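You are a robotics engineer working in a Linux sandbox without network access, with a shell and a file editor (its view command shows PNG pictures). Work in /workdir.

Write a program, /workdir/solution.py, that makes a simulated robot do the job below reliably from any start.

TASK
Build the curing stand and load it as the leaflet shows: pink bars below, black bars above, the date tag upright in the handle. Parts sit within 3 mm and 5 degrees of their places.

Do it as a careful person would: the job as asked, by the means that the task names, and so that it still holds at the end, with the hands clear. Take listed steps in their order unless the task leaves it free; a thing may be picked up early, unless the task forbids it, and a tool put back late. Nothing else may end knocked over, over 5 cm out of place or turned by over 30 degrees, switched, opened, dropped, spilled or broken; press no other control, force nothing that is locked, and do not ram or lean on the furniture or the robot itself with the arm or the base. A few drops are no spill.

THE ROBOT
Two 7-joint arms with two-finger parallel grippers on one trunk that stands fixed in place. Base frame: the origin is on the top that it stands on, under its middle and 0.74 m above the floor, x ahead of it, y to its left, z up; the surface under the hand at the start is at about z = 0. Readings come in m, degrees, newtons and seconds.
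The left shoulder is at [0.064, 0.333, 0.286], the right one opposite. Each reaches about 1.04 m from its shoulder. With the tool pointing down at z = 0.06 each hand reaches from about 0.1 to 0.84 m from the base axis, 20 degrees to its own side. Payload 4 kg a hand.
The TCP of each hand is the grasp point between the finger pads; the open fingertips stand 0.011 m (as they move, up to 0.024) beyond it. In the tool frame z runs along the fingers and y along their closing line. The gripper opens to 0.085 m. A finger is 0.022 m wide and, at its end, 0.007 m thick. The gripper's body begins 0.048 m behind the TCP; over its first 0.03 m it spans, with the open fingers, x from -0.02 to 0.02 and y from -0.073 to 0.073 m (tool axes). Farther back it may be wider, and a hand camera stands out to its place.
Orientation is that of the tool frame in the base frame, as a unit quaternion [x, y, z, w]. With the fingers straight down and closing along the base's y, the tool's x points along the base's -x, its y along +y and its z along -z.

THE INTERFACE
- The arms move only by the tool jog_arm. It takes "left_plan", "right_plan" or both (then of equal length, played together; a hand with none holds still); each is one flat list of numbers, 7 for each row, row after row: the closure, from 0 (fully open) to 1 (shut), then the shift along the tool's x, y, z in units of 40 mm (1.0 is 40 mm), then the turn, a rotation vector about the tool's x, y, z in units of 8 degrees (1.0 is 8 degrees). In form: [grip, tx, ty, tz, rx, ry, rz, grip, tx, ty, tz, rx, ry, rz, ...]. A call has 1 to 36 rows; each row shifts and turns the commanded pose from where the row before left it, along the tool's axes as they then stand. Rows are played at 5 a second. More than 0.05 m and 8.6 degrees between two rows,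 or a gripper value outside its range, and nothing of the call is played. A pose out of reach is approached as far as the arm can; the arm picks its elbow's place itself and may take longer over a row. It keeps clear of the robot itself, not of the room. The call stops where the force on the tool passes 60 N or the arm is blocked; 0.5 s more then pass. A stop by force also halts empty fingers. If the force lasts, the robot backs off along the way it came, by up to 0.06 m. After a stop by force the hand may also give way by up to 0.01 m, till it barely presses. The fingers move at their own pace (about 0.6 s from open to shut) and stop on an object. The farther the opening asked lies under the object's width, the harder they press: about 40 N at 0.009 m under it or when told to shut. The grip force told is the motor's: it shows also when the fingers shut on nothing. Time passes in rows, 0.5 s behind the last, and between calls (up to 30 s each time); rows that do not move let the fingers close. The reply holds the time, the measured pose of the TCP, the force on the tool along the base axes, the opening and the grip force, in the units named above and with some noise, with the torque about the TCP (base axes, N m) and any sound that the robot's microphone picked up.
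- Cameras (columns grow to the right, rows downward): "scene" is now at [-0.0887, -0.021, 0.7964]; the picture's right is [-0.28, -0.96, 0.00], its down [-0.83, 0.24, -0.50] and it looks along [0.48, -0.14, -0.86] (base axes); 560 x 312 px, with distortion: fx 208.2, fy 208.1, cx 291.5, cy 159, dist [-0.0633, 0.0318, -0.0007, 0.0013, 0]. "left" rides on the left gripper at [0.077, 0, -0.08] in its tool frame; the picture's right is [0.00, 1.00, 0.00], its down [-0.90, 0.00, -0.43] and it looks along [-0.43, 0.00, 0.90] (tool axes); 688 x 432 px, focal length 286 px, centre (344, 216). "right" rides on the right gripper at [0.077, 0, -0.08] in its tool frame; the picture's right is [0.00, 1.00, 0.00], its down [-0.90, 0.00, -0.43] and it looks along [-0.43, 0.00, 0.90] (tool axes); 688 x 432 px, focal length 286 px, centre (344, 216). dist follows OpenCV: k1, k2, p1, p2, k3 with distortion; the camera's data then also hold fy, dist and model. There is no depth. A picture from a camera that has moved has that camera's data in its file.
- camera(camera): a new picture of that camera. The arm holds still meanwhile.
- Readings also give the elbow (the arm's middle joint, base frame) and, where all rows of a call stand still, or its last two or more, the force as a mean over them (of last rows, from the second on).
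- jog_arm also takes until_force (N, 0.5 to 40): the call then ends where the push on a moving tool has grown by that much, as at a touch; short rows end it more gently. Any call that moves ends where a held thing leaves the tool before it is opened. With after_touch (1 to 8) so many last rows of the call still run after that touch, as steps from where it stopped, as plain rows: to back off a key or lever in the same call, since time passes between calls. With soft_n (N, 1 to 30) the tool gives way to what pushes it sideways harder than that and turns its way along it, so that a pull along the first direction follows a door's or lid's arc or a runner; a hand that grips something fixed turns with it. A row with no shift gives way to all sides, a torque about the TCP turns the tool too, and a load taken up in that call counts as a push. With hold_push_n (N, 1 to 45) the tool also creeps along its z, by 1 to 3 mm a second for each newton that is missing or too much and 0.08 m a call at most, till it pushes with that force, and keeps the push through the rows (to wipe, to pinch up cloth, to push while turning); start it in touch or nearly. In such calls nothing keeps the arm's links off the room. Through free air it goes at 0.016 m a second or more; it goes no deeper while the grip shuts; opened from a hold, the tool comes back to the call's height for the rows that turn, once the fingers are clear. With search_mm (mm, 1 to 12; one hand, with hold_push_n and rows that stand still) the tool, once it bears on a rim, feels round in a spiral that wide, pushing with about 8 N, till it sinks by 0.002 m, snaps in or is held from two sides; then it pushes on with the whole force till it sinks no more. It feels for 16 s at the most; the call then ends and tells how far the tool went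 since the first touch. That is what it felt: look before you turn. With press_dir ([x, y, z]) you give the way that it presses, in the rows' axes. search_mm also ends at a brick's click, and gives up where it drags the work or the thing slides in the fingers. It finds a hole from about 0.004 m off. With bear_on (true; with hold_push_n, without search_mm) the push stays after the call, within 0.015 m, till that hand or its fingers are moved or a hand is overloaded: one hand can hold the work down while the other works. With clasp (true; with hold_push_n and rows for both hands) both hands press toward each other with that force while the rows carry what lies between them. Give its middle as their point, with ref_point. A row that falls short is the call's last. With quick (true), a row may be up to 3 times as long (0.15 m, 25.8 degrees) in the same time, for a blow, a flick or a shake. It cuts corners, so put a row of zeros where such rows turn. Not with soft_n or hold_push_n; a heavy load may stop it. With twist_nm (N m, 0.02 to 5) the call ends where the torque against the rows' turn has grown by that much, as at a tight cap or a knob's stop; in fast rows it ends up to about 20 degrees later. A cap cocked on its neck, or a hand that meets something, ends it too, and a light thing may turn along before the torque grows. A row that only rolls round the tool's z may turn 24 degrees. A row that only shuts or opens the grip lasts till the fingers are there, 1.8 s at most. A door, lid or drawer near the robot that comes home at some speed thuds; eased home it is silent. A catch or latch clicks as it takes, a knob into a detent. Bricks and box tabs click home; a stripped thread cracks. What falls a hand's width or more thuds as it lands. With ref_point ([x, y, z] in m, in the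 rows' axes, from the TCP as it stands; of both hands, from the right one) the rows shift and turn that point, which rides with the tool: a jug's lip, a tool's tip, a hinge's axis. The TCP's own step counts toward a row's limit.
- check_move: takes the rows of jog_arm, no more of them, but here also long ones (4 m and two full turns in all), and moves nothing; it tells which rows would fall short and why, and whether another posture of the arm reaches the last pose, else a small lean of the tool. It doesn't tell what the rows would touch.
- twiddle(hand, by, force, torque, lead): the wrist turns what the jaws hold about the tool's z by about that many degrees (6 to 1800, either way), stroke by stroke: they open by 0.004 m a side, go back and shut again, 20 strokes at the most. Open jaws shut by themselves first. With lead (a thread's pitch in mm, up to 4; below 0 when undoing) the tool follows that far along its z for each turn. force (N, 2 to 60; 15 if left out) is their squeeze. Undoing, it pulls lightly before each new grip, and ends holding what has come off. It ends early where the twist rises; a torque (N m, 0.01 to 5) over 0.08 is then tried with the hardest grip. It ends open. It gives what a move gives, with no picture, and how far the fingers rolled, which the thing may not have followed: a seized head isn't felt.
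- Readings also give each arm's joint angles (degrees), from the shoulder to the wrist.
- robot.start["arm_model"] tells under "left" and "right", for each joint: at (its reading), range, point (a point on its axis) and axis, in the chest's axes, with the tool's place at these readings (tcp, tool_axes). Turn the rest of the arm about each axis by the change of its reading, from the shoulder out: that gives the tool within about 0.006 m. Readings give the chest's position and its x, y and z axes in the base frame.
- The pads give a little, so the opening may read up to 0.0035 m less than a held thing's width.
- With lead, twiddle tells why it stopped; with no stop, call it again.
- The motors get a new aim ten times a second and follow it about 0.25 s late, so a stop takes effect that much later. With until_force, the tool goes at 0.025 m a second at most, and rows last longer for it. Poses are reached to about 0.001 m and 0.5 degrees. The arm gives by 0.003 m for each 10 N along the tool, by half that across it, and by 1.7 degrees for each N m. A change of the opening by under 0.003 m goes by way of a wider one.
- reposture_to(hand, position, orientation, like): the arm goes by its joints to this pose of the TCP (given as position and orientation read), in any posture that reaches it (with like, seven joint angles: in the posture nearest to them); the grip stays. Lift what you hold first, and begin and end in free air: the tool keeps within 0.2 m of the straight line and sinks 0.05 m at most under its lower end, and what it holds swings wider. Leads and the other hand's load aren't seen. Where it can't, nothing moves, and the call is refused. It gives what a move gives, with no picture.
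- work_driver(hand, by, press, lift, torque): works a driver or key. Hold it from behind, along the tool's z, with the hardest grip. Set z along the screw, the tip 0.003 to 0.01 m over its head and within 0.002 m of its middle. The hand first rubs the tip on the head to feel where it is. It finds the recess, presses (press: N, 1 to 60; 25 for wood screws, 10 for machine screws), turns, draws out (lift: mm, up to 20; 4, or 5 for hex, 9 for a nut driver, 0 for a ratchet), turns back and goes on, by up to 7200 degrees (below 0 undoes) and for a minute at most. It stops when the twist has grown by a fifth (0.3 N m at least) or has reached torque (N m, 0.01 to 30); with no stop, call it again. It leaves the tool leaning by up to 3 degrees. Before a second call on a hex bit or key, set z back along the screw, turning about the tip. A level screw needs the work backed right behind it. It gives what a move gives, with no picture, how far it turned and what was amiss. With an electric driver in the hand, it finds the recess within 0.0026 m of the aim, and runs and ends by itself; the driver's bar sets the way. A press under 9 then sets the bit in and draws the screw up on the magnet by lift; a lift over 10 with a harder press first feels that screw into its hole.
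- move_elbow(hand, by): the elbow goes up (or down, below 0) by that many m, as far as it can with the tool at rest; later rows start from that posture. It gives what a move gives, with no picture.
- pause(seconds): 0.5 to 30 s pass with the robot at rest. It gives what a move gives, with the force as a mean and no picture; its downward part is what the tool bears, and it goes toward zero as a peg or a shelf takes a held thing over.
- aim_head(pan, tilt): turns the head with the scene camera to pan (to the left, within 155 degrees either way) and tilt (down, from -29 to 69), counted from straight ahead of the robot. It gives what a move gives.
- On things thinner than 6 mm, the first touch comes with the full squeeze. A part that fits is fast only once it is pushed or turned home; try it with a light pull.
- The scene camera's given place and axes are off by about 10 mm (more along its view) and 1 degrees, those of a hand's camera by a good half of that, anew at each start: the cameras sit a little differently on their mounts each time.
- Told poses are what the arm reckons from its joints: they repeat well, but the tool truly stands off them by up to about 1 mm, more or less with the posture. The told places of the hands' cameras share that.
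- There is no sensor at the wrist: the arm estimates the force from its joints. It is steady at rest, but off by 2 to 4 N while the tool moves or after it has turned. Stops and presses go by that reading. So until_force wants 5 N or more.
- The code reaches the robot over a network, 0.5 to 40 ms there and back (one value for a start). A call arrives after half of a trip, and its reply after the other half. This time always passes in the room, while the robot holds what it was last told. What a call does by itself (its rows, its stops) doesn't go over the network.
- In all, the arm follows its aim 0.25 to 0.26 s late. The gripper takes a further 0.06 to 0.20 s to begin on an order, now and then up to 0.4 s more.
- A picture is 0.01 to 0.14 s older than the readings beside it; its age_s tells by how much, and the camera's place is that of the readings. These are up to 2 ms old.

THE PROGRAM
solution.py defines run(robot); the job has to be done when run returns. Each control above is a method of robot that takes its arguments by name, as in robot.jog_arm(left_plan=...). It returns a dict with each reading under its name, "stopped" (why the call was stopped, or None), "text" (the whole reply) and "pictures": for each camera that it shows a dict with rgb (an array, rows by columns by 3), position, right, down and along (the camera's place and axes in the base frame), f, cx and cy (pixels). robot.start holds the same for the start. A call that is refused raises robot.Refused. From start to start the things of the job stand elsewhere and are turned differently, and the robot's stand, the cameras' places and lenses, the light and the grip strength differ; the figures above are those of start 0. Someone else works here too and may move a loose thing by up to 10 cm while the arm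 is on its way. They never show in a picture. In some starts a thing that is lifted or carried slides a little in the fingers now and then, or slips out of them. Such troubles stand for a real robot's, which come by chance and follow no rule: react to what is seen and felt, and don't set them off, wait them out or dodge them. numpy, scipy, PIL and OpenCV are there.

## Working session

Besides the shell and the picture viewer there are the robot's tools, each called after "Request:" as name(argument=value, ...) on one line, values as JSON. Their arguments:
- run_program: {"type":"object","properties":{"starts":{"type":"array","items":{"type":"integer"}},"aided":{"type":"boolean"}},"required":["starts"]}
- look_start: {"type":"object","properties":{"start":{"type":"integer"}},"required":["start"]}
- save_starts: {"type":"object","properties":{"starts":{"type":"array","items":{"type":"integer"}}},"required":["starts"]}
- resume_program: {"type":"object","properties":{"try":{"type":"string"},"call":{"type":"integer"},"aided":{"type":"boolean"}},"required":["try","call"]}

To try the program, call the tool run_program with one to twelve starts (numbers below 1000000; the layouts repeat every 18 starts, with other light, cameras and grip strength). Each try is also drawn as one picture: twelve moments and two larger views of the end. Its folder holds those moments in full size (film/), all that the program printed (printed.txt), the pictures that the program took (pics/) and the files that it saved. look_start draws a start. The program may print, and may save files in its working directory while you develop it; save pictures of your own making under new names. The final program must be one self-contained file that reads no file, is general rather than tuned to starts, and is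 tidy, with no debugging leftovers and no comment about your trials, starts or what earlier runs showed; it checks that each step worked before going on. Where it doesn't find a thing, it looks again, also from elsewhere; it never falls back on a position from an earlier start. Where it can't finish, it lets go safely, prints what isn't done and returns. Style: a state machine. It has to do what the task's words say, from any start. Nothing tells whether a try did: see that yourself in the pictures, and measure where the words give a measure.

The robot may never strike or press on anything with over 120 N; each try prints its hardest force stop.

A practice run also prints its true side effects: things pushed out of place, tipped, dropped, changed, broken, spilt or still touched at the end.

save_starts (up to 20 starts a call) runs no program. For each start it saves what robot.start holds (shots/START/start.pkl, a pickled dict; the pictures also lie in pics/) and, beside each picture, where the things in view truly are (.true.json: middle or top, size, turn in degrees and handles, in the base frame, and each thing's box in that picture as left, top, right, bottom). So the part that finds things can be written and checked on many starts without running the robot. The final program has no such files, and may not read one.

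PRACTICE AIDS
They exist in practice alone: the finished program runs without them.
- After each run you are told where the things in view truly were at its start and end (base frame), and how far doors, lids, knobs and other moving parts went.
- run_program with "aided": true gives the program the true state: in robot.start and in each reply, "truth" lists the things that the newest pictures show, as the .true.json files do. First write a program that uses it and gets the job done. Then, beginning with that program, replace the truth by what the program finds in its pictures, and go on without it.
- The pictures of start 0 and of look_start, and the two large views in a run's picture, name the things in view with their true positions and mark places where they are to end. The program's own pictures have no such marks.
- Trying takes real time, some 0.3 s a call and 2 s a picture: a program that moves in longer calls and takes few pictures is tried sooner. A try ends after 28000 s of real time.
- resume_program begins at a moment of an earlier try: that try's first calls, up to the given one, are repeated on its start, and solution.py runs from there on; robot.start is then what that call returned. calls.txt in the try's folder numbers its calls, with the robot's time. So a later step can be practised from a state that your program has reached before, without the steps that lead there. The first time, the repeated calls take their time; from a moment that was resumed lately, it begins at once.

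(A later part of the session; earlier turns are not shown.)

```bash
cd /workdir && cat src/02_hand.py src/03_view.py
```

```text
# ------------------------------------------------------------------------------- the hand

FULL_OPENING = 0.085
TOOL_DOWN = turn(x=np.pi)
CAMERA_TILT = 25.5 * DEG
CAMERA_MOUNT = shift(0.077, 0, -0.08) @ turn(y=-CAMERA_TILT) @ turn(z=np.pi / 2)


def tip_reach(opening):
    """How far the fingertips stand beyond the TCP; they swing forward as they close."""
    return np.sqrt(0.0575 ** 2 - (opening / 2 - 0.0057) ** 2) - 0.033


def finger_solids(opening):
    """Pads, knuckles and links of both fingers in the tool frame, eight corners each."""
    tip, inner = tip_reach(opening), opening / 2
    sections = (
        (0.011, (inner, inner + 0.007, tip), (inner, inner + 0.007, tip - 0.006)),
        (0.011, (inner, inner + 0.012, tip - 0.006), (inner, inner + 0.013, tip - 0.038)),
        (0.014, (inner, inner + 0.014, tip - 0.038), (inner, inner + 0.031, tip - 0.047)),
        (0.014, (inner, inner + 0.031, tip - 0.047), (0.008, 0.069, -0.078)),
        (0.020, (inner, inner + 0.014, tip - 0.043), (0.007, 0.022, -0.082)),
    )
    return [np.array([(x, side * ends[k], ends[2]) for x in (-half, half) for k in (0, 1)
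                      for ends in (near, far)])
            for side in (1, -1) for half, near, far in sections]


@lru_cache(maxsize=None)
def hand_points(opening):
    """Points on the fingers, the body, the camera and the wrist, in the tool frame."""
    points = [skin(solid, 0.006 if k % 5 < 3 else 0.011) for k, solid in enumerate(finger_solids(opening))]
    body = (((-0.020, -0.070, -0.096), (0.020, 0.070, -0.078)), ((-0.020, -0.024, -0.080), (0.020, 0.024, -0.049)),
            ((-0.058, -0.024, -0.122), (-0.030, 0.024, -0.081)), ((0.058, -0.020, -0.118), (0.098, 0.020, -0.078)),
            ((0.030, -0.050, -0.170), (0.088, 0.050, -0.124)))
    points += [skin(box(*ends), 0.013) for ends in body]
    angle, depth = grid(span(0, 2 * np.pi, 0.3), span(0.095, 0.35, 0.015)).T
    radius = np.interp(depth, (0.13, 0.16, 0.25, 0.28), (0.04, 0.047, 0.047, 0.07))
    points.append(np.c_[radius * np.cos(angle), radius * np.sin(angle), -depth])
    return np.vstack(points)


def empty_hand():
    """Points on a hand that may open and shut on its way."""
    shut = hand_points(0.012)
    return np.vstack([hand_points(FULL_OPENING), shut[shut[:, 2] > -0.02]])


def full_hand(shape, width, held):
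    """Points on a hand and on the part that it holds at a pose in the tool frame."""
    return np.vstack([hand_points(width), place(held, shape.points)])


def hand_in_place(tools, opening):
    """The hand's points for tool poses; all but the pads are lowered a little, for safety."""
    points = hand_points(opening)
    return place(tools, points) - 0.004 * (points[:, 2:] < -0.02) * UP


# ------------------------------------------------------------------------------- pictures

def camera_pose(picture):
    axes = np.c_[picture["right"], picture["down"], picture["along"]]
    return make_pose(Rotation.from_matrix(axes).as_matrix(), picture["position"])


def slope_products(image):
    """The squared slopes along an image's first and second index, and their product, over all colours."""
    first, second = (cv2.Sobel(image, -1, k, 1 - k, scale=0.125) for k in (0, 1))
    return [np.einsum("ijc,ijc->ij", a, b) for a, b in ((first, first), (second, second), (first, second))]


class View:
    """One picture, the pose of its camera and the pixels that the fingers leave free."""

    def __init__(self, picture, pose, tool=None, opening=FULL_OPENING):
        self.picture, self.pose, self.tool, self.opening = picture, pose, tool, opening
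        self.focal = np.array([picture["f"], picture.get("fy", picture["f"])])
        self.centre = np.array([picture["cx"], picture["cy"]])
        self.distortion = picture.get("dist")
        self.image = cv2.GaussianBlur(np.asarray(picture["rgb"], np.float32), (0, 0), 0.7)
        self.free = np.zeros(self.image.shape[:2], np.uint8)
        self.free[3:-3, 3:-3] = 1
        if tool is not None:
            for solid in finger_solids(opening):
                self.paint(self.free, place(tool, solid), 0, grow=4)
        self.maps = {}

    def remounted(self, mount):
        return View(self.picture, self.tool @ mount, self.tool, self.opening)

    def project(self, points):
        """Pixels of points in the base frame; those not in front fall outside the picture."""
        local = (points - self.pose[:3, 3]) @ self.pose[:3, :3]
        flat = np.clip(local[..., :2] / np.maximum(local[..., 2:], 1e-4), -4, 4)
        if self.distortion is not None:
            k1, k2, p1, p2, k3 = self.distortion
            x, y = flat[..., 0], flat[..., 1]
            r2 = x * x + y * y
            radial = 1 + r2 * (k1 + r2 * (k2 + r2 * k3))
            flat = np.stack([x * radial + 2 * p1 * x * y + p2 * (r2 + 2 * x * x),
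                             y * radial + 2 * p2 * x * y + p1 * (r2 + 2 * y * y)], -1)
        return flat * self.focal + self.centre

    def paint(self, canvas, corners, value, grow=0):
        """Fill the outline of a convex solid, grown by some pixels."""
        hull = cv2.convexHull(np.round(self.project(corners)).astype(np.int32))
        cv2.fillConvexPoly(canvas, hull, value)
        if grow:
            cv2.polylines(canvas, [hull], True, value, 2 * grow)

    @staticmethod
    def indices(canvas, pixels):
        """Rows and columns of the nearest pixels; beyond the picture, those of its rim."""
        return (np.clip(pixels[..., 1] + 0.5, 0, canvas.shape[0] - 1).astype(np.intp),
                np.clip(pixels[..., 0] + 0.5, 0, canvas.shape[1] - 1).astype(np.intp))

    @staticmethod
    def read(canvas, pixels):
        return canvas[View.indices(canvas, pixels)]

    def profiles(self, pixels, normals, radius, falling):
        """From 0 to 1, how much of an edge there is at each half pixel along the normals."""
        if "slopes" not in self.maps:
            self.maps["slopes"] = [cv2.Sobel(self.image, -1, dx, 1 - dx, scale=0.125) for dx in (1, 0)]
        spots = (pixels[:, None] + np.arange(-2 * radius, 2 * radius + 1)[:, None] / 2 * normals[:, None]).astype(np.float32)
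        dx, dy = (cv2.remap(slope, spots, None, cv2.INTER_CUBIC) for slope in self.maps["slopes"])
        nx, ny = normals.T.astype(np.float32)[..., None, None]
        across, along = dx * nx + dy * ny, dy * nx - dx * ny
        power = np.einsum("nsc,nsc->ns", across, across)
        size = power / np.sqrt(power + np.einsum("nsc,nsc->ns", along, along) + 1e-6)
        if falling:
            size *= across[..., 0] < 0
        size = np.maximum(size - 0.8 * cv2.blur(size, (15, 1), borderType=cv2.BORDER_REPLICATE), 0)
        level = cv2.blur(cv2.remap(self.image[..., 1], spots, None, cv2.INTER_NEAREST), (4 * radius + 1, 1)).mean(1, keepdims=True)
        return size / (size + 0.5 + 0.02 * level)

    def colours(self):
        """Log red/green, log green/blue and log brightness, with the colour cast taken out."""
        if "colours" not in self.maps:
            logs = np.log(cv2.GaussianBlur(self.image, (0, 0), 0.8) + 6)
            chroma = logs[..., :2] - logs[..., 1:]
            lit = (logs[..., 1] > 3.8) & (logs.max(-1) < 5.5)
            samples = chroma[lit & (self.free > 0)][::7]
            grey = np.zeros(2)
            for width in (0.3, 0.15, 0.08):
                weights = np.exp(-0.5 * ((samples - grey) ** 2).sum(1) / width ** 2) + 1e-9
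                weights *= 1 + 3 * (samples[:, 0] > 0.3 * samples[:, 1] - 0.04)
                grey = weights @ samples / weights.sum()
            self.maps["colours"] = np.dstack([chroma - grey, logs.mean(-1)]).astype(np.float32)
        return self.maps["colours"]

    def likeness(self, colour):
        """From 0 to 1, how well each pixel shows a colour; in a glare pink looks white, and black any grey."""
        if colour not in self.maps:
            red, yellow, light = np.moveaxis(self.colours(), -1, 0)
            if colour == "rosy":
                level = np.minimum((red - 0.08) / 0.1, (0.55 * red - yellow) / 0.08)
            elif colour == "pink":
                level = np.maximum(self.likeness("rosy"), 0.45 * np.clip(np.minimum((light - 5.3) / 0.1, (0.1 - yellow) / 0.05), 0, 1))
            elif colour == "wood":
                level = np.minimum((yellow - 0.12) / 0.12, (yellow - 0.55 * red) / 0.08)
            elif colour == "pale":
                level = np.maximum(self.likeness("wood"), np.minimum((light - 5.1) / 0.2, (0.12 - red) / 0.06))
            elif colour == "green":
                level = (-red - 0.04) / 0.08
            else:
                darkness = np.median(light) - light
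                level = np.maximum(1 - self.likeness("wood") - self.likeness("green"), (darkness - 0.4) / 0.5)
                level = (np.minimum(level, 1) - self.likeness("rosy")) * np.clip(0.45 + 0.7 * darkness, 0.45, 1)
            self.maps[colour] = np.clip(level, 0, 1).astype(np.float32)
        return self.maps[colour]

    def edge_plan(self, points):
        """For a level grid of points: the edges' direction as a doubled angle, and a weight."""
        pixels = self.project(points).astype(np.float32)
        weight = cv2.erode(self.read(self.free, pixels), np.ones((3, 3))).astype(np.float32)
        xx, yy, xy = slope_products(np.log(cv2.remap(self.image, pixels, None, cv2.INTER_LINEAR) + 20))
        scale = weight / (xx + yy + 0.05 ** 2)
        return np.dstack([(xx - yy) * scale, 2 * xy * scale, weight])

    def colour_plan(self, points, colour):
        """For a grid of points: how well each shows a colour, and a weight."""
        pixels = self.project(points)
        weight = self.read(self.free, pixels).astype(np.float32)
        return np.dstack([self.read(self.likeness(colour), pixels) * weight, weight])


def find_site(view):
    """The rough site frame from an overview: wooden deck and racks on the green board."""
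    cell = 0.005
    xs, ys = span(-0.2, 1.0, cell), span(-0.9, 0.9, cell)
    pixels = view.project(np.c_[grid(xs, ys), np.full(len(xs) * len(ys), 0.02)])
    wood, green = ((view.read(view.likeness(colour), pixels) * view.read(view.free, pixels)).reshape(len(xs), -1)
                   for colour in ("wood", "green"))
    offsets = span(-0.5, 0.5, cell)
    best = (-np.inf, None)
    for yaw in span(-60 * DEG, 60 * DEG, 2 * DEG):
        local = grid(offsets, offsets) @ turn(z=yaw)[:2, :2]

        def patch(middle, half, grow=0.0):
            inside = (np.abs(local - middle) <= np.add(half, grow)).all(1)
            return inside.reshape(len(offsets), -1).astype(np.float32)

        def contrast(middle, half, rim):
            inside, around = patch(middle, half), patch(middle, half, rim) - patch(middle, half)
            return inside / inside.sum() - around / around.sum()

        wooden = contrast((0, 0), DECK_HALF, 0.02) + sum(0.3 * contrast(rack, POST_RACK_HALF, 0.015)
                                                         for rack in POST_RACKS)
        score = (cv2.filter2D(wood, -1, wooden, borderType=cv2.BORDER_CONSTANT)
                 + cv2.filter2D(green, -1, contrast(BOARD_MIDDLE, BOARD_HALF, 0.04), borderType=cv2.BORDER_CONSTANT))
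        row, column = np.unravel_index(score.argmax(), score.shape)
        if score[row, column] > best[0]:
            best = (score[row, column], shift(xs[row], ys[column]) @ turn(z=yaw))
    return best
```

```bash
cd /workdir && cat src/04_fit.py
```

```text
# ------------------------------------------------------------------------------- outlines
# An outline has one row for each edge point: the point and the normals of the two faces there.

def edge(start, end, first, second, step=0.005):
    count = max(2, round(norm(np.subtract(end, start)) / step))
    points = start + (np.arange(count)[:, None] + 0.5) / count * np.subtract(end, start)
    return np.stack(np.broadcast_arrays(points, np.array(first, float), np.array(second, float)), 1)


def rectangle(middle, half, height, face=1, walls=1, step=0.005):
    """The edges round a level face that looks up or down; the walls look outward or inward."""
    edges = []
    for axis, side in product((0, 1), (1, -1)):
        out, along = side * np.eye(3)[axis], np.eye(3)[1 - axis]
        centre = np.r_[middle, height] + half[axis] * out
        edges.append(edge(centre - half[1 - axis] * along, centre + half[1 - axis] * along,
                          face * UP, walls * out, step))
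    return np.vstack(edges)


def circle(middle, radius, height, face=1, walls=1, count=14):
    angles = np.arange(count) * 2 * np.pi / count
    out = np.c_[np.cos(angles), np.sin(angles), 0 * angles]
    return np.stack(np.broadcast_arrays(np.r_[middle, height] + radius * out, face * UP, walls * out), 1)


def uprights(half, bottom, top, step=0.005):
    """The four upright edges of a box."""
    return np.vstack([edge((x * half[0], y * half[1], bottom), (x * half[0], y * half[1], top),
                           (x, 0, 0), (0, y, 0), step) for x, y in product((1, -1), repeat=2)])


def rounded(edges, half, rounding):
    outline = np.vstack(edges)
    outline[:, 0] *= 1 - rounding / half
    return outline


def bar_outline():
    x = span(-BAR_HALF[0] + 0.002, BAR_HALF[0] - 0.002, 0.003)
    phase = 2 * np.pi * x / WAVE_LENGTH
    z = BAR_HALF[2] - WAVE_HEIGHT * (1 - np.cos(phase)) / 2
    tops = unit(np.c_[np.pi * WAVE_HEIGHT / WAVE_LENGTH * np.sin(phase), 0 * x, 1 + 0 * x])
    trough = BAR_HALF[2] - WAVE_HEIGHT
    edges = [rectangle((0, 0), BAR_HALF, -BAR_HALF[2], face=-1, step=0.004), uprights(BAR_HALF, -BAR_HALF[2], trough)]
    for side in (1, -1):
        edges.append(np.stack(np.broadcast_arrays(np.c_[x, side * BAR_HALF[1] + 0 * x, z], tops, (0, side, 0)), 1))
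        edges.append(edge((side * BAR_HALF[0], -BAR_HALF[1], trough), (side * BAR_HALF[0], BAR_HALF[1], trough),
                          UP, (side, 0, 0), 0.004))
    return rounded(edges, BAR_HALF, BAR_ROUNDING)


def tag_outline():
    """The tag's edges, and the foot of the stripe that is printed along the top of both faces."""
    edges = [rectangle((0, 0), TAG_HALF, face * TAG_HALF[2], face, step=0.002) for face in (1, -1)]
    edges += [edge((-TAG_HALF[0], side * TAG_HALF[1], STRIPE_FOOT), (TAG_HALF[0], side * TAG_HALF[1], STRIPE_FOOT),
                   (0, side, 0), (0, side, 0.01), 0.002) for side in (1, -1)]
    return rounded([*edges, uprights(TAG_HALF, -TAG_HALF[2], TAG_HALF[2], 0.002)], TAG_HALF, TAG_ROUNDING)


def post_outline(eye, up):
    """The rims and flanks that a post shows to a camera at `eye`; shade makes a lying one look thinner."""
    toward, shade = unit(eye * (1, 1, 0)), 0.0007 * norm(up[:2])
    shoulder, tip = POST_BODY / 2, POST_BODY / 2 + PEG_LENGTH
    edges = [circle((0, 0), POST_RADIUS - shade, face * shoulder, face, count=32) for face in (1, -1)]
    edges += [circle((0, 0), PEG_RADIUS - 0.0012, face * tip, face, count=10) for face in (1, -1)]
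    for side, (radius, low, high, step) in product((1, -1), ((POST_RADIUS - shade, -shoulder, shoulder, 0.004),
                                                             (PEG_RADIUS - shade, shoulder, tip - 0.002, 0.002),
                                                             (PEG_RADIUS - shade, 0.002 - tip, -shoulder, 0.002))):
        out = turn(z=side * np.arccos(min(0.9, radius / norm(eye[:2]))))[:3, :3] @ toward
        edges.append(edge(radius * out + low * UP, radius * out + high * UP, toward, out, step))
    outline = np.vstack(edges)
    rays = outline[:, :1] + np.linspace(0.002, 0.04, 12)[:, None] * unit(eye - outline[:, :1])
    radii = np.select([np.abs(rays[..., 2]) < shoulder, np.abs(rays[..., 2]) < tip], [POST_RADIUS, PEG_RADIUS])
    return outline[(norm(rays[..., :2], axis=-1) > radii - shade - 0.0002).all(1)]


def deck_outline(upper):
    rim = rectangle((0, 0), DECK_HALF, 0)
    edges = [circle(hole, HOLE_RADIUS, 0, walls=-1) for hole in HOLES]
    edges += [rectangle((0, y), POCKET_HALF, 0, walls=-1) for y in POCKETS]
    if upper:
        return np.vstack([rim, *edges, rectangle((0, 0), HANDLE_HALF, HANDLE_TOP, step=0.003),
                          rectangle((0, 0), SLOT_HALF, HANDLE_TOP, walls=-1, step=0.003)])
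    beside_cradle = (np.abs(rim[:, 0, :2]) < (0.04, 0.105)).any(1)
    return np.vstack([rim[~beside_cradle], *edges])


def leaflet_outline():
    """The rim of the leaflet's front; its frame lies in the middle of its foot."""
    top, side = np.array([LEAFLET_LEAN, 0, LEAFLET_TOP]), np.array([0, LEAFLET_HALF_WIDTH, 0])
    front = unit(np.cross(top, side))
    return np.vstack([edge(-side, side, front, -unit(top), 0.02), edge(top - side, top + side, front, unit(top), 0.02),
                      edge(side, top + side, front, unit(side)), edge(-side, top - side, front, -unit(side))])


# ------------------------------------------------------------------------------- fitting

def hidden(eye, points, solids):
    """Which points lie behind one of the boxes, as seen from `eye`."""
    if not len(solids):
        return np.zeros(len(points), bool)
    corners = np.array(solids)
    to_cube = inv(corners[:, (4, 2, 1)] - corners[:, :1])
    start = (eye - corners[:, :1]) @ to_cube
    ray = (points - eye) @ to_cube + 1e-12
    near, far = -start / ray, (1 - start) / ray
    enter, leave = np.minimum(near, far).max(-1), np.maximum(near, far).min(-1)
    return ((enter < leave) & (leave > 0) & (enter < 1 - 0.002 / norm(points - eye, axis=1))).any(0)


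def trace(shape, pose, axes, view, solids):
    """The visible edge points' pixels and normals, and how a step of the pose moves them."""
    eye = view.pose[:3, 3]
    own_eye = (eye - pose[:3, 3]) @ pose[:3, :3]
    outline = shape.outline(own_eye, pose[2, :3])
    facing = np.einsum("nkd,nd->nk", outline[:, 1:], unit(own_eye - outline[:, 0]))
    outline = outline[(facing[:, 0] if shape.bright_top else facing.max(1)) > 0.08]
    points = place(pose, outline[:, 0])
    pixels = view.project(points)
    seen = view.read(view.free, pixels) > 0
    seen[seen] = ~hidden(eye, points[seen], [*solids, *place(pose, shape.screens[:, None]).reshape(-1, 8, 3)])
    outline, points, pixels = outline[seen], points[seen], pixels[seen]
    across = np.cross(points - eye, np.cross(outline[:, 1], outline[:, 2]) @ pose[:3, :3].T)
    across *= np.sign((across * (outline[:, 2] @ pose[:3, :3].T)).sum(1) + 1e-15)[:, None]
    flat = across @ view.pose[:3, :2]
    depth = (points - eye) @ view.pose[:3, 2]
    slope = across * (view.focal[0] / (depth * norm(flat, axis=1) + 1e-15))[:, None]
    return pixels, unit(flat), np.c_[slope @ axes, np.cross(points - pose[:3, 3], slope) @ axes]


def survey_edges(shape, pose, axes, views, solids, spread):
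    """Edge strength on both sides of every edge point in all views, in half pixels."""
    traces = [(view, *trace(shape, pose, axes, view, solids)) for view in views]
    slopes = np.vstack([slope for *_, slope in traces])
    if len(slopes) < 12:
        return None
    radius = int(np.clip(2.5 * np.percentile(norm(slopes * spread, axis=1), 80) + 4, 4, 60))
    return slopes, np.vstack([view.profiles(pixels, normals, radius, shape.bright_top)
                              for view, pixels, normals, _ in traces if len(pixels)])


@dataclass
class Fit:
    pose: np.ndarray
    support: float = 0.0
    count: int = 0
    sigma: np.ndarray = field(default_factory=lambda: np.ones(6))


SAMPLES = np.r_[np.zeros((1, 6)), np.random.default_rng(0).normal(size=(500, 6))]


def fit(shape, guess, spread, views, solids=(), axes=np.eye(3), scales=(1, 0.45, 0.2)):
    """The pose near a guess at which the outline lies on edges in the views.

    `spread` is the guess's uncertainty: three shifts and three turns, along `axes`.  The best
    of many sampled steps is taken at ever finer scales; it then competes with the guess itself.
    """
    pose, spread, drift = guess, np.array(spread, float), np.zeros(6)
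    for scale in scales:
        edges = survey_edges(shape, pose, axes, views, solids, scale * spread)
        if edges is None:
            break
        slopes, strength = edges
        width, steps = strength.shape[1], SAMPLES * spread * scale
        strength = cv2.GaussianBlur(strength, (0, 1), width / 28)
        offsets = np.clip(2 * steps.astype(np.float32) @ slopes.T.astype(np.float32) + width / 2, 0, width - 1)
        scores = strength.ravel()[offsets.astype(np.int32) + width * np.arange(len(slopes), dtype=np.int32)].mean(1)
        step = steps[np.argmax(scores * np.exp(-0.008 * (((drift + steps) / spread) ** 2).sum(1)))]
        pose, drift = nudge(pose, step, axes), drift + step
    starts = [(pose, drift), (guess, np.zeros(6))] if drift.any() else [(pose, drift)]
    return best_of(polish(shape, *start, spread, views, solids, axes) for start in starts)


def best_of(fits):
    return max(fits, key=lambda found: found.support)


def polish(shape, pose, drift, spread, views, solids, axes):
    """Least squares on the nearest edges, from a pose that lies `drift` away from the guess."""
    for tolerance in (1.5, 0.9, 0.6, 0.5):
        edges = survey_edges(shape, pose, axes, views, solids, np.zeros(6))
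        if edges is None:
            return Fit(pose)
        slopes, strength = edges
        offsets, peaks = nearest_peaks(strength, tolerance)
        step = np.zeros(6)
        for _ in range(4):
            weights = peaks / (1 + ((offsets - slopes @ step) / tolerance) ** 2) ** 2
            normal = (slopes.T * weights) @ slopes + np.diag(4 / spread ** 2)
            step = np.linalg.solve(normal, (slopes.T * weights) @ offsets - 4 * drift / spread ** 2)
        pose, drift = nudge(pose, step, axes), drift + step
    support = np.mean(peaks * np.exp(-0.5 * ((offsets - slopes @ step) / 0.8) ** 2))
    return Fit(pose, support, len(slopes), 2 * np.sqrt(np.diag(inv(normal))))


def nearest_peaks(strength, tolerance):
    """Offset in pixels and height of each profile's best peak near its middle."""
    offsets = (np.arange(1, strength.shape[1] - 1) - strength.shape[1] // 2) / 2
    left, middle, right = strength[:, :-2], strength[:, 1:-1], strength[:, 2:]
    heights = middle * ((middle >= left) & (middle > right))
    best = np.argmax(heights * np.exp(-0.5 * (offsets / (1.5 * tolerance)) ** 2), 1)
    left, middle, right, heights = (values[np.arange(len(best)), best] for values in (left, middle, right, heights))
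    return offsets[best] + np.clip(0.25 * (left - right) / np.minimum(left - 2 * middle + right, -1e-6), -0.25, 0.25), heights
```

```bash
cd /workdir && sed -n 1,290p src/05_parts.py
```

```text
# ------------------------------------------------------------------------------- the parts

@dataclass(eq=False)
class Grasp:
    """The tool's pose in a part's frame; `lean` is its angle off the part's upright axis."""
    tool: np.ndarray
    width: float
    lean: float
    cost: float


def grasps(width, spin, reach, leans, cost=0.0, offsets=(0.0,), backs=(0.0,), middle=0.0):
    """Grasps across `width`: the TCP lies on an ellipse, shifted sideways and drawn back."""
    return [Grasp(turn(z=spin) @ shift(reach[0] * np.sin(lean), 0, middle + reach[1] * np.cos(lean)) @ turn(y=lean)
                  @ shift(offset, 0, back) @ TOOL_DOWN, width, abs(lean),
                  cost + 1.5 * min(abs(lean), 0.8) + 25 * abs(offset) + 60 * back)
            for lean in DEG * np.unique([leans, np.negative(leans)]) for back in backs
            for offset in (offsets if abs(lean) < 35 * DEG else (0.0,))]


def tip_grasps(width, spin, leans, middles):
    """Grasps for a thin part that lies flat: the fingertips reach just past its middle plane."""
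    return [Grasp(turn(z=spin) @ shift(-0.0008 * np.sign(lean), 0, middle) @ turn(y=lean)
                  @ shift(0.011 * np.sign(np.round(np.sin(2 * lean), 3)), 0, tip_reach(width)) @ TOOL_DOWN,
                  width, abs(lean), 3.0 + 50 * abs(middle - middles[0]))
            for lean in DEG * np.unique([leans, np.negative(leans)]) for middle in middles]


@dataclass(eq=False)
class Shape:
    """A kind of part.

    `rests` lists how it can lie about: the half size and the height of the outline that it
    shows from above, and the poses over the ground that have this outline.  `steepest` is the
    greatest lean of a grasp with which it is put into its seat, and `push` the force for that.
    `lookalikes` are the turns that leave its box about the same, and `tint` tells how far its
    colour can be relied on.
    """
    name: str
    colour: str
    outline: object
    solids: np.ndarray
    rests: tuple = ()
    grasps: tuple = ()
    steepest: float = 31 * DEG
    push: float = 8.0
    symmetries: tuple = (np.eye(4), turn(z=np.pi))
    lookalikes: tuple = (np.eye(4),)
    tint: float = 0.6
    bright_top: bool = False

    def __post_init__(self):
        self.grasps = [grasp for grasp in self.grasps
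                       if not overlap(place(grasp.tool, hand_points(grasp.width + 0.002)), 1.02 * self.solids)]

    @property
    def screens(self):
        return self.solids[1:] if self.bright_top else self.solids[:0]

    @cached_property
    def points(self):
        return np.vstack([skin(solid, 0.008) for solid in self.solids])

    @cached_property
    def core(self):
        return skin(0.7 * self.solids[0] + 0.3 * self.solids[0].mean(0), 0.012)


def fixed(outline):
    return lambda eye, up: outline


QUARTER_TURNS = tuple(turn(y=k * np.pi / 2) for k in range(4))


def lying_flat(half):
    return ((half[0] + half[2]) / 2,) * 2, 2 * half[1], [
        shift(z=half[1]) @ turn(x=np.pi / 2) @ quarter for quarter in QUARTER_TURNS]


def bar_shape(colour):
    standing = [shift(z=BAR_HALF[2]), shift(z=BAR_HALF[2]) @ turn(x=np.pi),
                shift(z=BAR_HALF[0]) @ turn(y=np.pi / 2), shift(z=BAR_HALF[0]) @ turn(y=-np.pi / 2)]
    return Shape(
        f"{colour} bar", colour, fixed(bar_outline()), np.array([box(-BAR_HALF, BAR_HALF)]),
        ((BAR_HALF[:2], 2 * BAR_HALF[2] - WAVE_HEIGHT / 2, standing), lying_flat(BAR_HALF)),
        grasps(2 * BAR_HALF[1], 0, (0.028, 0.0345), (0, 15, 30, 45, 60, 90, 120, 135, 180),
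               offsets=np.arange(-4, 5) * 0.006, backs=(0, 0.008))
        + grasps(2 * BAR_HALF[0], np.pi / 2, (0.010, 0.025), (0, 15, 30, 180), cost=1.0, backs=(0, 0.004))
        + [grasp for middle in (0.012, 0.0, 0.022, -0.012, 0.031, -0.022, -0.031) for grasp in grasps(
            2 * BAR_HALF[0], np.pi / 2, (0.010, 0), (45, 60, 75, 90, 105, 120, 135),
            cost=1.0 + 20 * abs(middle - 0.012), backs=(0.002,), middle=middle)],
        lookalikes=QUARTER_TURNS)


POST_HALF = POST_BODY / 2 + PEG_LENGTH
PINK_BAR, BLACK_BAR = bar_shape("pink"), bar_shape("black")
POST = Shape(
    "post", "wood", post_outline,
    np.array([slab((0, 0), (POST_RADIUS,) * 2, -POST_BODY / 2, POST_BODY / 2),
              slab((0, 0), (PEG_RADIUS,) * 2, -POST_HALF, POST_HALF)]),
    (((POST_BODY / 2, POST_RADIUS), POST_RADIUS, [shift(z=POST_RADIUS) @ turn(y=np.pi / 2)]),),
    grasps(2 * POST_RADIUS, 0, (0, 0), (0, 10, 20, 30, 40), middle=0.042)
    + [grasp for middle in (0.025, 0.040, 0.005, -0.020, -0.040) for grasp in grasps(
        2 * POST_RADIUS, 0, (0, 0), (45, 60, 75, 90), cost=40 * abs(middle - 0.025), middle=middle,
        backs=(0.018, 0.021, 0.024, 0.028))],
    steepest=91 * DEG, push=14.0,
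    symmetries=tuple(turn(x=end) @ turn(z=k * np.pi / 6) for end in (0, np.pi) for k in range(12)))
TAG = Shape(
    "date tag", "pale", fixed(tag_outline()), np.array([box(-TAG_HALF, TAG_HALF)]), (lying_flat(TAG_HALF),),
    grasps(2 * TAG_HALF[0], np.pi / 2, (0.011, 0.011), (0, 15, 30, 45, 60), middle=0.0125, backs=(0, 0.004))
    + grasps(2 * TAG_HALF[0], np.pi / 2, (0.011, 0.011), (135, 150, 180), middle=-0.0125, cost=1.0)
    + tip_grasps(2 * TAG_HALF[0], np.pi / 2, (45, 60, 75, 90, 105, 120, 135), (0.014, 0.0))
    + [replace(grasp, tool=quarter @ grasp.tool, lean=np.pi / 2) for quarter in QUARTER_TURNS[1::2]
       for grasp in grasps(2 * TAG_HALF[2], np.pi / 2, (0.011, 0.011), (0, 30, 45), middle=0.015, cost=1.0)],
    steepest=46 * DEG, lookalikes=QUARTER_TURNS, tint=0.0)
LOWER_DECK = Shape(
    "lower deck", "wood", fixed(deck_outline(False)), np.array([slab((0, 0), DECK_HALF, -LOWER_THICK, 0)]),
    bright_top=True)
UPPER_DECK = Shape(
    "upper deck", "pale", fixed(deck_outline(True)),
    np.array([slab((0, 0), DECK_HALF, -UPPER_THICK, 0), slab((0, 0), HANDLE_HALF, 0, HANDLE_TOP)]),
    ((DECK_HALF, UPPER_THICK, [shift(z=UPPER_THICK)]),),
    grasps(2 * HANDLE_HALF[1], 0, (0.02, 0.0), (0, 15, 30), middle=0.032), push=14.0, bright_top=True)
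LEAFLET = Shape(
    "leaflet", "pale", fixed(leaflet_outline()),
    np.array([box((k / 20 * LEAFLET_LEAN, -LEAFLET_HALF_WIDTH, 0), (0.2, LEAFLET_HALF_WIDTH, (k + 1) / 20 * LEAFLET_TOP))
              for k in range(20)]))


def fixture_solids(site, leaflet):
    """Board, cradle, racks, leaflet and wall, and the robot's own columns."""
    solids = [slab(BOARD_MIDDLE, BOARD_HALF, 0, BOARD_TOP), slab((0, 0), DECK_HALF, 0, LOWER_TOP),
              slab((0, 0), np.add(DECK_HALF, 0.012), 0, CRADLE_TOP), slab(TAG_RACK, TAG_RACK_HALF, 0, TAG_RACK_TOP),
              box((TABLE_X[1], -1, 0), (TABLE_X[1] + 0.3, 1, 1))]
    solids += [slab(rack, POST_RACK_HALF, 0, RACK_TOP) for rack in POST_RACKS]
    return carry(site, np.array(solids)) + carry(leaflet, LEAFLET.solids) + [slab(*column) for column in ROBOT_COLUMNS]


def calibrate(views, site):
    """The camera's mount and the site frame that make all views of the lower deck agree."""
    guess, spread = site @ shift(z=LOWER_TOP), (0.012, 0.012, 0.004, 0.015, 0.015, 0.03)
    scales = (1, 0.6, 0.35, 0.2, 0.1)
    guess = best_of(fit(LOWER_DECK, guess @ shift(*offset), spread, views[:1], scales=scales)
                    for offset in product((-0.02, 0, 0.02), repeat=2)).pose
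    marks = deck_outline(False)[::5, 0]
    sightings = []
    for view in views:
        found = fit(LOWER_DECK, guess, spread, [view], scales=scales)
        if found.support > 0.65 and found.count > 110:
            pixels = view.project(place(found.pose, marks))
            seen = view.read(view.free, pixels) > 0
            sightings.append((view, marks[seen], pixels[seen]))
    if len(sightings) < 3:
        raise Setback("the lower deck does not show well enough")

    def unpack(x):
        return CAMERA_MOUNT @ nudge(np.eye(4), x[:6]), shift(x[6], x[7]) @ turn(z=x[8])

    def misses(x):
        mount, frame = unpack(x)
        return np.concatenate([100 * x[:6], *[
            (view.project(place(view.pose @ inv(view.tool @ mount) @ frame @ shift(z=LOWER_TOP), points)) - pixels).ravel()
            for view, points, pixels in sightings]])

    result = least_squares(misses, np.r_[np.zeros(6), guess[:2, 3], heading(guess)], x_scale=0.01, loss="soft_l1")
    if np.median(np.abs(result.fun)) > 1.0:
        raise Setback("the views of the lower deck do not agree")
    return unpack(result.x)


def propose(shape, views, ground, low, high):
    """Likely poses of a part between two corners, best first: level outlines of its size and colour."""
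    cell = 0.002
    xs, ys = np.arange(low[0], high[0], cell), np.arange(low[1], high[1], cell)
    floor = np.c_[grid(xs, ys), ground.height(grid(xs, ys), 0.01)].reshape(len(xs), -1, 3)
    proposals = []
    for half, height, poses in shape.rests:
        edges = sum(view.edge_plan(floor + height * UP) for view in views)
        edges = cv2.GaussianBlur(edges, (0, 0), 1.2)[::2, ::2]
        cosine, sine = np.moveaxis(edges[..., :2] / (edges[..., 2:] + 0.15), -1, 0)
        colours = sum(view.colour_plan(floor[::2, ::2] + min(height, 0.025) * UP, shape.colour) for view in views)
        colour = colours[..., 0] / (colours[..., 1] + 0.15)
        reach = int(norm(half) / cell / 2) + 2
        offsets = 2 * cell * np.arange(-reach, reach + 1)
        yaws = np.arange(0, np.pi / (2 if half[0] == half[1] else 1), 0.005 / max(half))
        scores = []
        for yaw in yaws:
            local = (grid(offsets, offsets) @ turn(z=yaw)[:2, :2]).reshape(len(offsets), -1, 2)
            within = np.abs(local) < half
            inside = within.all(-1) / within.all(-1).sum()
            aligned = np.cos(2 * yaw) * cosine + np.sin(2 * yaw) * sine
            outline = 1.0
            for axis, side in product((0, 1), (1, -1)):
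                line = np.exp(-0.5 * ((local[..., axis] - side * half[axis]) / 0.0025) ** 2) * within[..., 1 - axis]
                response = cv2.filter2D(aligned, -1, (1 - 2 * axis) * line / line.sum())
                outline *= (np.maximum(response, 0) + 0.02) ** (0.5 * half[1 - axis] / sum(half))
            waves = np.maximum(cv2.filter2D(aligned, -1, inside), 0) if height > BAR_HALF[2] else 0
            scores.append((outline + 0.7 * waves) * cv2.filter2D(colour, -1, inside))
        best, turns = np.max(scores, 0), np.argmax(scores, 0)
        best *= floor[::2, ::2, 2] < 0.16
        for row, column in zip(*np.nonzero((best == cv2.dilate(best, np.ones((7, 7)))) & (best > 0.02))):
            base = shift(*floor[2 * row, 2 * column]) @ turn(z=yaws[turns[row, column]])
            proposals.append((best[row, column], [base @ pose for pose in poses]))
    return sorted(proposals, key=lambda proposal: -proposal[0])


DIRECTIONS = 8
BOX_EDGES = np.array([(corner, corner + bit) for bit in (4, 2, 1) for corner in range(8) if not corner & bit])


def direction_of(lines):
    """Which of the directions each line between two pixels comes nearest to."""
    along = lines[..., 1, :] - lines[..., 0, :]
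    return np.round(np.arctan2(along[..., 1], along[..., 0]) * DIRECTIONS / np.pi).astype(np.intp) % DIRECTIONS


class Clues:
    """Signs of a lost part in one view: its colour, and the edges that no known solid accounts for."""

    def __init__(self, shape, view, solids):
        self.view, self.solids, self.corners, self.near = view, solids, shape.solids[0], None
        self.colour = 1 - shape.tint + shape.tint * view.likeness(shape.colour)
        (xx, yy, xy), self.edges = slope_products(np.log(view.image + 20)), []
        for angle in np.arange(DIRECTIONS) * 2 * np.pi / DIRECTIONS:
            aligned = 1.6 * ((xx - yy) * np.cos(angle) - 2 * xy * np.sin(angle)) - 0.6 * (xx + yy)
            self.edges.append((255 * view.free * np.maximum(aligned, 0) / (xx + yy + 0.03 ** 2)).astype(np.uint8))
        for line in view.project(np.array(solids))[:, BOX_EDGES].reshape(-1, 2, 2):
            for direction in (direction_of(line) + np.arange(-1, 2)) % DIRECTIONS:
                cv2.line(self.edges[direction], *np.round(line).astype(int).tolist(), 0, 5)

    def sees(self, points):
        seen = self.view.read(self.view.free, self.view.project(points)) > 0
        seen[seen] = ~hidden(self.view.pose[:3, 3], points[seen], self.solids)
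        return seen

    def density(self, points):
        crowd = cv2.GaussianBlur(np.max(self.edges, 0) * self.colour, (0, 0), 12)
        return self.view.read(crowd, self.view.project(points))

    def widen(self, reach):
        """Let each edge count over some pixels around it; where edges crowd, they count less."""
        near = [cv2.GaussianBlur(cv2.dilate(edges, np.ones((reach, reach))), (0, 0), reach / 2) for edges in self.edges]
        self.near = np.array([cv2.subtract(level, cv2.blur(level, (41, 41)) // 2) for level in near])

    def judge(self, poses):
        """For each pose of the part: how well its silhouette and colour show, and how much of it is in view."""
        view, middle = self.view, self.corners.mean(0)
        eye = np.einsum("nij,ni->nj", poses[:, :3, :3], view.pose[:3, 3] - poses[:, :3, 3]) - middle
        outward = self.corners[BOX_EDGES].mean(1) - middle
        on_rim = (eye[:, None] * outward > outward ** 2 + 1e-12).sum(-1) == 1
        pixels = view.project(place(poses, self.corners)).astype(np.float32)
        lines, shares = pixels[:, BOX_EDGES], np.float32([[0.12], [0.37], [0.63], [0.88]])
        rows, columns = view.indices(view.free, lines[:, :, :1] * (1 - shares) + lines[:, :, 1:] * shares)
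        weights = np.sqrt(norm(lines[:, :, 1] - lines[:, :, 0], axis=-1)) * on_rim
        weights = view.free[rows, columns] * (weights / (4 * weights.sum(1, keepdims=True) + 1e-9))[..., None]
        edges = (weights * self.near[direction_of(lines)[..., None], rows, columns]).sum((1, 2))
        colour = view.read(self.colour, 0.55 * pixels + 0.45 * pixels.mean(1, keepdims=True)).mean(1)
        trust = np.minimum(0.35 / norm(eye, axis=1), 1) ** 2
        return trust * edges * colour, trust * weights.sum((1, 2))


def scatter(shape, clues, ground, low, high, random, count=80000):
    """Random poses of a part that touch the ground, most of them where the clues crowd."""
    spots = grid(span(low[0], high[0], 0.006), span(low[1], high[1], 0.006))
    spots = np.c_[spots, np.minimum(ground.height(spots), 0.24) + 0.015]
    seen = np.array([clue.sees(spots) for clue in clues])
    odds = ((seen * np.sqrt([clue.density(spots) for clue in clues])).sum(0) / (seen.sum(0) + 0.7)) ** 5 + 1e-9
    tilts = random.uniform(-np.pi / 4, np.pi / 4, (count, 2)) * (random.random((count, 2)) < (0.6, 0.25))
    faces = np.array([np.roll(np.eye(3), k, 0) for k in range(1 if shape is UPPER_DECK else 3)])
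    poses = np.tile(np.eye(4), (count, 1, 1))
    poses[:, :3, :3] = (Rotation.from_euler("ZXY", np.c_[random.uniform(0, 2 * np.pi, count), tilts]).as_matrix()
                        @ faces[random.integers(len(faces), size=count)])
    poses[:, :3, 3] = spots[random.choice(len(spots), count, p=odds / odds.sum())]
    points = place(poses, skin(shape.solids[0], 0.04))
    poses[:, 2, 3] += (ground.height(points) - points[..., 2]).max(1)
    return poses


def tumbled(shape, views, solids, low, high):
    """Likely poses of a part that may lie or lean anyhow, best first: random ones, bred to fit the clues."""
    random, clues = np.random.default_rng(len(views)), [Clues(shape, view, solids) for view in views]
    broods = scatter(shape, clues, Relief(solids), low, high, random)[:, None]
    size = norm(np.ptp(shape.solids[0], axis=0)) / 3
    for reach, kept, young, step in ((7, 1500, 12, 0.005), (7, 500, 24, 0.004), (7, 200, 40, 0.003),
                                     (5, 80, 60, 0.002), (3, 40, 80, 0.001), (3, 12, 1, 0.0)):
        sums = np.zeros((2, *broods.shape[:2]))
        for clue in clues:
            clue.widen(reach)
            seen = np.nonzero(clue.sees(broods[:, 0, :3, 3]))[0]
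```

```bash
cd /workdir && sed -n 290,530p src/05_parts.py
```

```text
            seen = np.nonzero(clue.sees(broods[:, 0, :3, 3]))[0]
            for batch in np.array_split(seen, len(seen) // 4000 + 1):
                sums[:, batch] += np.reshape(clue.judge(broods[batch].reshape(-1, 4, 4)), sums[:, batch].shape)
        scores = sums[0] / (sums[1] + 0.7)
        best = broods[np.arange(len(broods)), scores.argmax(1)][np.argsort(-scores.max(1))]
        firsts = np.sort(np.unique(np.round(best[:, :3, 3] / 0.008), axis=0, return_index=True)[1])[:kept]
        broods = np.repeat(best[firsts, None], young, 1)
        steps = random.normal(size=(len(firsts), young, 6)) * step * (np.arange(young) > 0)[:, None]
        turns = Rotation.from_rotvec(steps[..., 3:].reshape(-1, 3) / size).as_matrix().reshape(-1, young, 3, 3)
        broods[..., :3, :3], broods[..., :3, 3] = turns @ broods[..., :3, :3], broods[..., :3, 3] + steps[..., :3]
    return broods[:, 0]


def visible_share(shape, pose, view, solids):
    points = place(pose, shape.points[::3])
    return np.mean((view.read(view.free, view.project(points)) > 0) & ~hidden(view.pose[:3, 3], points, solids))


def colour_share(shape, pose, views, solids):
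    """How much of a part's visible inside has its colour."""
    points = place(pose, shape.core)
    shares = [np.zeros(1)]
    for view in facing(views, pose[:3, 3]):
        pixels = view.project(points)
        seen = (view.read(view.free, pixels) > 0) & ~hidden(view.pose[:3, 3], points, solids)
        shares.append(view.read(view.likeness(shape.colour), pixels[seen]))
    return np.concatenate(shares).mean()


def facing(views, point, count=6):
    """The nearest of the views that have a point in the picture."""
    views = [view for view in views if view.read(view.free, view.project(point))]
    return sorted(views, key=lambda view: norm(view.pose[:3, 3] - point))[:count]


def measure(shape, guesses, spread, views, solids):
    """The best fit from several guesses, in the views that show the place best."""
    views = facing(views, guesses[0][:3, 3])
    return best_of(fit(shape, guess, spread, views, solids) for guess in guesses) if views else Fit(guesses[0])


# ------------------------------------------------------------------------------- the world

SURE, DOUBTFUL = 0.52, 0.40
ROUGH, CLOSE = (0.005, 0.005, 0.004, 0.06, 0.06, 0.1), (0.003, 0.003, 0.0015, 0.02, 0.02, 0.04)
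TUMBLED = (0.006, 0.006, 0.006, 0.13, 0.13, 0.13)
IN_HAND, DECK_PLAY = (0.004, 0.0004, 0.004, 0.008, 0.07, 0.008), (0.0015, 0.0015, 0.001, 0.004, 0.004, 0.008)


@dataclass(eq=False)
class Part:
    """A part, where it was last seen, and the seat of the stand that it sits in."""
    shape: Shape
    pose: np.ndarray
    lost: bool = True
    seat: object = None


@dataclass(eq=False)
class Seat:
    """A place for a part, in the frame of a deck; the part sinks `depth` into it."""
    shape: Shape
    host: Part
    offset: np.ndarray
    depth: float

    @property
    def pose(self):
        return self.host.pose @ self.offset

    def miss(self, pose):
        """Distance and angle by which a part at this pose is off the seat."""
        if self.shape is POST:
            return norm(pose[:3, 3] - self.pose[:3, 3]), np.arccos(min(1.0, abs(pose[:3, 2] @ self.pose[:3, 2])))
        return min((gap(pose @ symmetry, self.pose) for symmetry in self.shape.symmetries), key=lambda miss: miss[1])

    def holds(self, pose, within=0.0029):
        """Whether a part sits right.  The tag can lean in its slot, which shows best at its top."""
        distance, angle = self.miss(pose)
        leaning = self.shape is TAG and abs((inv(self.pose) @ pose @ shift(z=TAG_HALF[2]))[1, 3]) > 0.6 * within
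        return distance < within and angle < 3 * DEG and not leaning


class World:
    """What is known of the fixture and the parts."""

    def __init__(self, site, views=()):
        self.site, self.leaflet = site, site @ shift(LEAFLET_FOOT)
        if views:
            found = best_of(fit(LEAFLET, self.leaflet @ shift(y=y), (0.004, 0.01, 0.001, 0.003, 0.003, 0.02), views)
                            for y in (0, 0.025, -0.025))
            self.leaflet = found.pose if found.support > 0.3 else self.leaflet
        self.fixtures = fixture_solids(site, self.leaflet)
        self.lower, self.upper = Part(LOWER_DECK, site @ shift(z=LOWER_TOP), False), Part(UPPER_DECK, site)
        self.parts = [self.upper, *[Part(shape, site) for shape in (TAG, *4 * (POST, PINK_BAR, BLACK_BAR))]]
        lower, upper, sunk = self.lower, self.upper, BAR_HALF[2] - POCKET_DEPTH
        self.seats = [
            *[Seat(PINK_BAR, lower, shift(0, y, sunk), POCKET_DEPTH) for y in POCKETS],
            *[Seat(POST, lower, shift(*hole, POST_BODY / 2), PEG_LENGTH) for hole in HOLES],
            Seat(UPPER_DECK, lower, shift(z=POST_BODY + UPPER_THICK), PEG_LENGTH),
            *[Seat(BLACK_BAR, upper, shift(0, y, sunk), POCKET_DEPTH) for y in POCKETS],
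            Seat(TAG, upper, shift(z=HANDLE_TOP - SLOT_DEPTH + TAG_HALF[2]), SLOT_DEPTH)]
        self.racks = [
            *[Seat(POST, lower, shift(x, y + side * POST_PITCH / 2, RACK_TOP + POST_BODY / 2 - LOWER_TOP), PEG_LENGTH)
              for x, y in POST_RACKS for side in (1, -1)],
            Seat(TAG, lower, shift(*TAG_RACK, TAG_RACK_FLOOR + TAG_HALF[2] - LOWER_TOP) @ turn(z=np.pi / 2),
                 TAG_RACK_TOP - TAG_RACK_FLOOR)]
        corners = place(site, box((TABLE_X[0], TABLE_Y[0], 0), (TABLE_X[1], TABLE_Y[1], 0)))
        self.table, self.examined = (corners.min(0), corners.max(0)), []

    def known(self, without=()):
        return [part for part in self.parts if not part.lost and part not in without]

    def part_solids(self, without=()):
        return [solid for part in self.known(without) for solid in carry(part.pose, part.shape.solids)]

    def solids(self, without=()):
        return self.fixtures + self.part_solids(without)

    def screens(self, part, without=()):
        """The solids that may hide a part's edges."""
        return (self.part_solids if part is self.lower else self.solids)([part, *without])

    def lost(self):
        return [part for part in self.parts if part.lost]

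    def empty_seats(self):
        return [seat for seat in self.seats if all(part.seat is not seat for part in self.parts)]

    def next_seats(self):
        """The empty seats of the step that is due."""
        return [seat for seat in self.empty_seats() if seat.shape is self.empty_seats()[0].shape]

    def settle(self, part, pose):
        """Note where a part was seen, and whether it sits in a seat whose turn has come."""
        part.pose, part.lost, part.seat = pose, False, None
        seats = [seat for seat in self.empty_seats() if seat.shape is part.shape
                 and (seat.host is self.lower or self.upper.seat)]
        part.seat = next((seat for seat in seats if seat.holds(pose)), None)

    def recognise(self, shape, found):
        """Take a fit for the lost part of its kind that was last seen nearest to it."""
        lost = [part for part in self.lost() if part.shape is shape]
        self.settle(min(lost, key=lambda part: gap(part.pose, found.pose)[0]), found.pose)

    def lost_shapes(self):
        return [shape for shape in (UPPER_DECK, POST, TAG, PINK_BAR, BLACK_BAR)
                if any(part.shape is shape for part in self.lost())]

    def weigh(self, shape, guesses, spread, views):
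        """A fit for a lost part, with less support if it lacks the colour, floats or lies within other things."""
        solids = self.solids()
        if overlap(place(guesses[0], shape.core), solids) > 0.4:
            return Fit(guesses[0])
        found = measure(shape, guesses, spread, views, solids)
        if shape.tint and (spread is not CLOSE or shape in (PINK_BAR, BLACK_BAR)):
            found.support *= min(1.0, colour_share(shape, found.pose, views, solids) / 0.4)
        points = place(found.pose, shape.points)
        grounded = points[:, 2].min() > -0.006 and not Relief(solids).clear(points, 0.004, 0.006)
        found.support *= grounded and found.count > 25 and overlap(place(found.pose, shape.core), solids) < 0.3
        return found

    def locate(self, views):
        """Look for the lost parts in the racks and seats, and for bars and deck also on level ground."""
        for shape in self.lost_shapes():
            for guesses, spread in self.candidates(shape, views):
                found = self.weigh(shape, guesses, spread, views)
                if found.support > SURE:
                    self.recognise(shape, found)
                if shape not in self.lost_shapes():
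                    break

    def candidates(self, shape, views):
        for seat in self.racks + self.empty_seats():
            if seat.shape is shape and not seat.host.lost and (seat.host is self.lower or self.upper.seat):
                if shape is not UPPER_DECK or sum(part.shape is POST and bool(part.seat) for part in self.parts) == 4:
                    yield [seat.pose], CLOSE
        if shape not in (POST, TAG):
            plate = [] if self.upper.lost else carry(self.upper.pose, UPPER_DECK.solids[:1])
            for _, guesses in propose(shape, views, Relief(self.fixtures[:2] + plate), *self.table)[:24]:
                yield guesses, ROUGH

    def suspect(self, shape, views):
        """The likeliest pose of a lost part that may have tumbled, or None; new places come first."""
        def merit(found):
            return (found.support - 0.1 * sum(gap(pose, found.pose)[0] < 0.012 for pose in self.examined)
                    - 0.15 * (len(self.showing(Part(shape, found.pose), views, 0.5)) < 2))

        found = max((self.weigh(shape, pose @ np.array(shape.lookalikes), TUMBLED, views)
                     for pose in tumbled(shape, views, self.solids(), *self.table)), key=merit)
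        return found.pose if merit(found) > DOUBTFUL else None

    def brink(self, points):
        """From 0 to 1, how near points are to the table's edge, over which a part could fall."""
        x, y, _ = place(inv(self.site), points).T
        return np.maximum(1 - np.min([x - TABLE_X[0], y - TABLE_Y[0], TABLE_Y[1] - y], 0) / 0.25, 0)

    def on_stand(self, part):
        return (np.abs((inv(self.site) @ part.pose)[:2, 3]) < DECK_HALF).all()

    def uncovered(self, parts):
        """Those of the parts that are not shut in under the upper deck, nor that deck under its load."""
        loaded = any(self.on_stand(part) and part.pose[2, 3] > self.upper.pose[2, 3] for part in self.parts)
        return [part for part in parts if not (self.upper.seat and part.seat and part.seat.host is self.lower)
                or (part is self.upper and not loaded)]

    def showing(self, part, views, share):
        """The near views in which at least this share of a part can be seen."""
        solids = self.screens(part)
        return [view for view in facing(views, part.pose[:3, 3]) if norm(part.pose[:3, 3] - view.pose[:3, 3]) < 0.5
                and visible_share(part.shape, part.pose, view, solids) > share]

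    def refresh(self, views, parts):
        """Check those of the parts that new pictures show well, and follow the ones that have moved."""
        for part in self.uncovered(parts):
            showing = self.showing(part, views, 0.6)
            if showing and not (part is self.upper and part.seat):
                found = measure(part.shape, [part.pose], CLOSE, showing, self.screens(part))
                if found.support < DOUBTFUL:
                    part.lost, part.seat = True, None
                elif found.support > SURE and gap(found.pose, part.pose)[0] > 0.004:
                    self.settle(part, found.pose)

    def audit(self, views):
        """Measure the decks and all that is on the stand anew; a part may have caught on a rim."""
        for deck in (self.lower, self.upper):
            found = fit(deck.shape, deck.pose, DECK_PLAY, facing(views, deck.pose[:3, 3]), self.screens(deck))
            if found.support > SURE and not (deck is self.lower and self.upper.seat):
                deck.pose = found.pose
        for part in self.uncovered(self.known()):
            if self.on_stand(part):
                tilts = [part.pose @ turn(y=angle) for angle in (0, 5 * DEG, -5 * DEG)]
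                found = measure(part.shape, tilts, ROUGH, views, self.screens(part))
                part.lost, part.seat = True, None
                if found.support > DOUBTFUL:
                    self.settle(part, found.pose)
```

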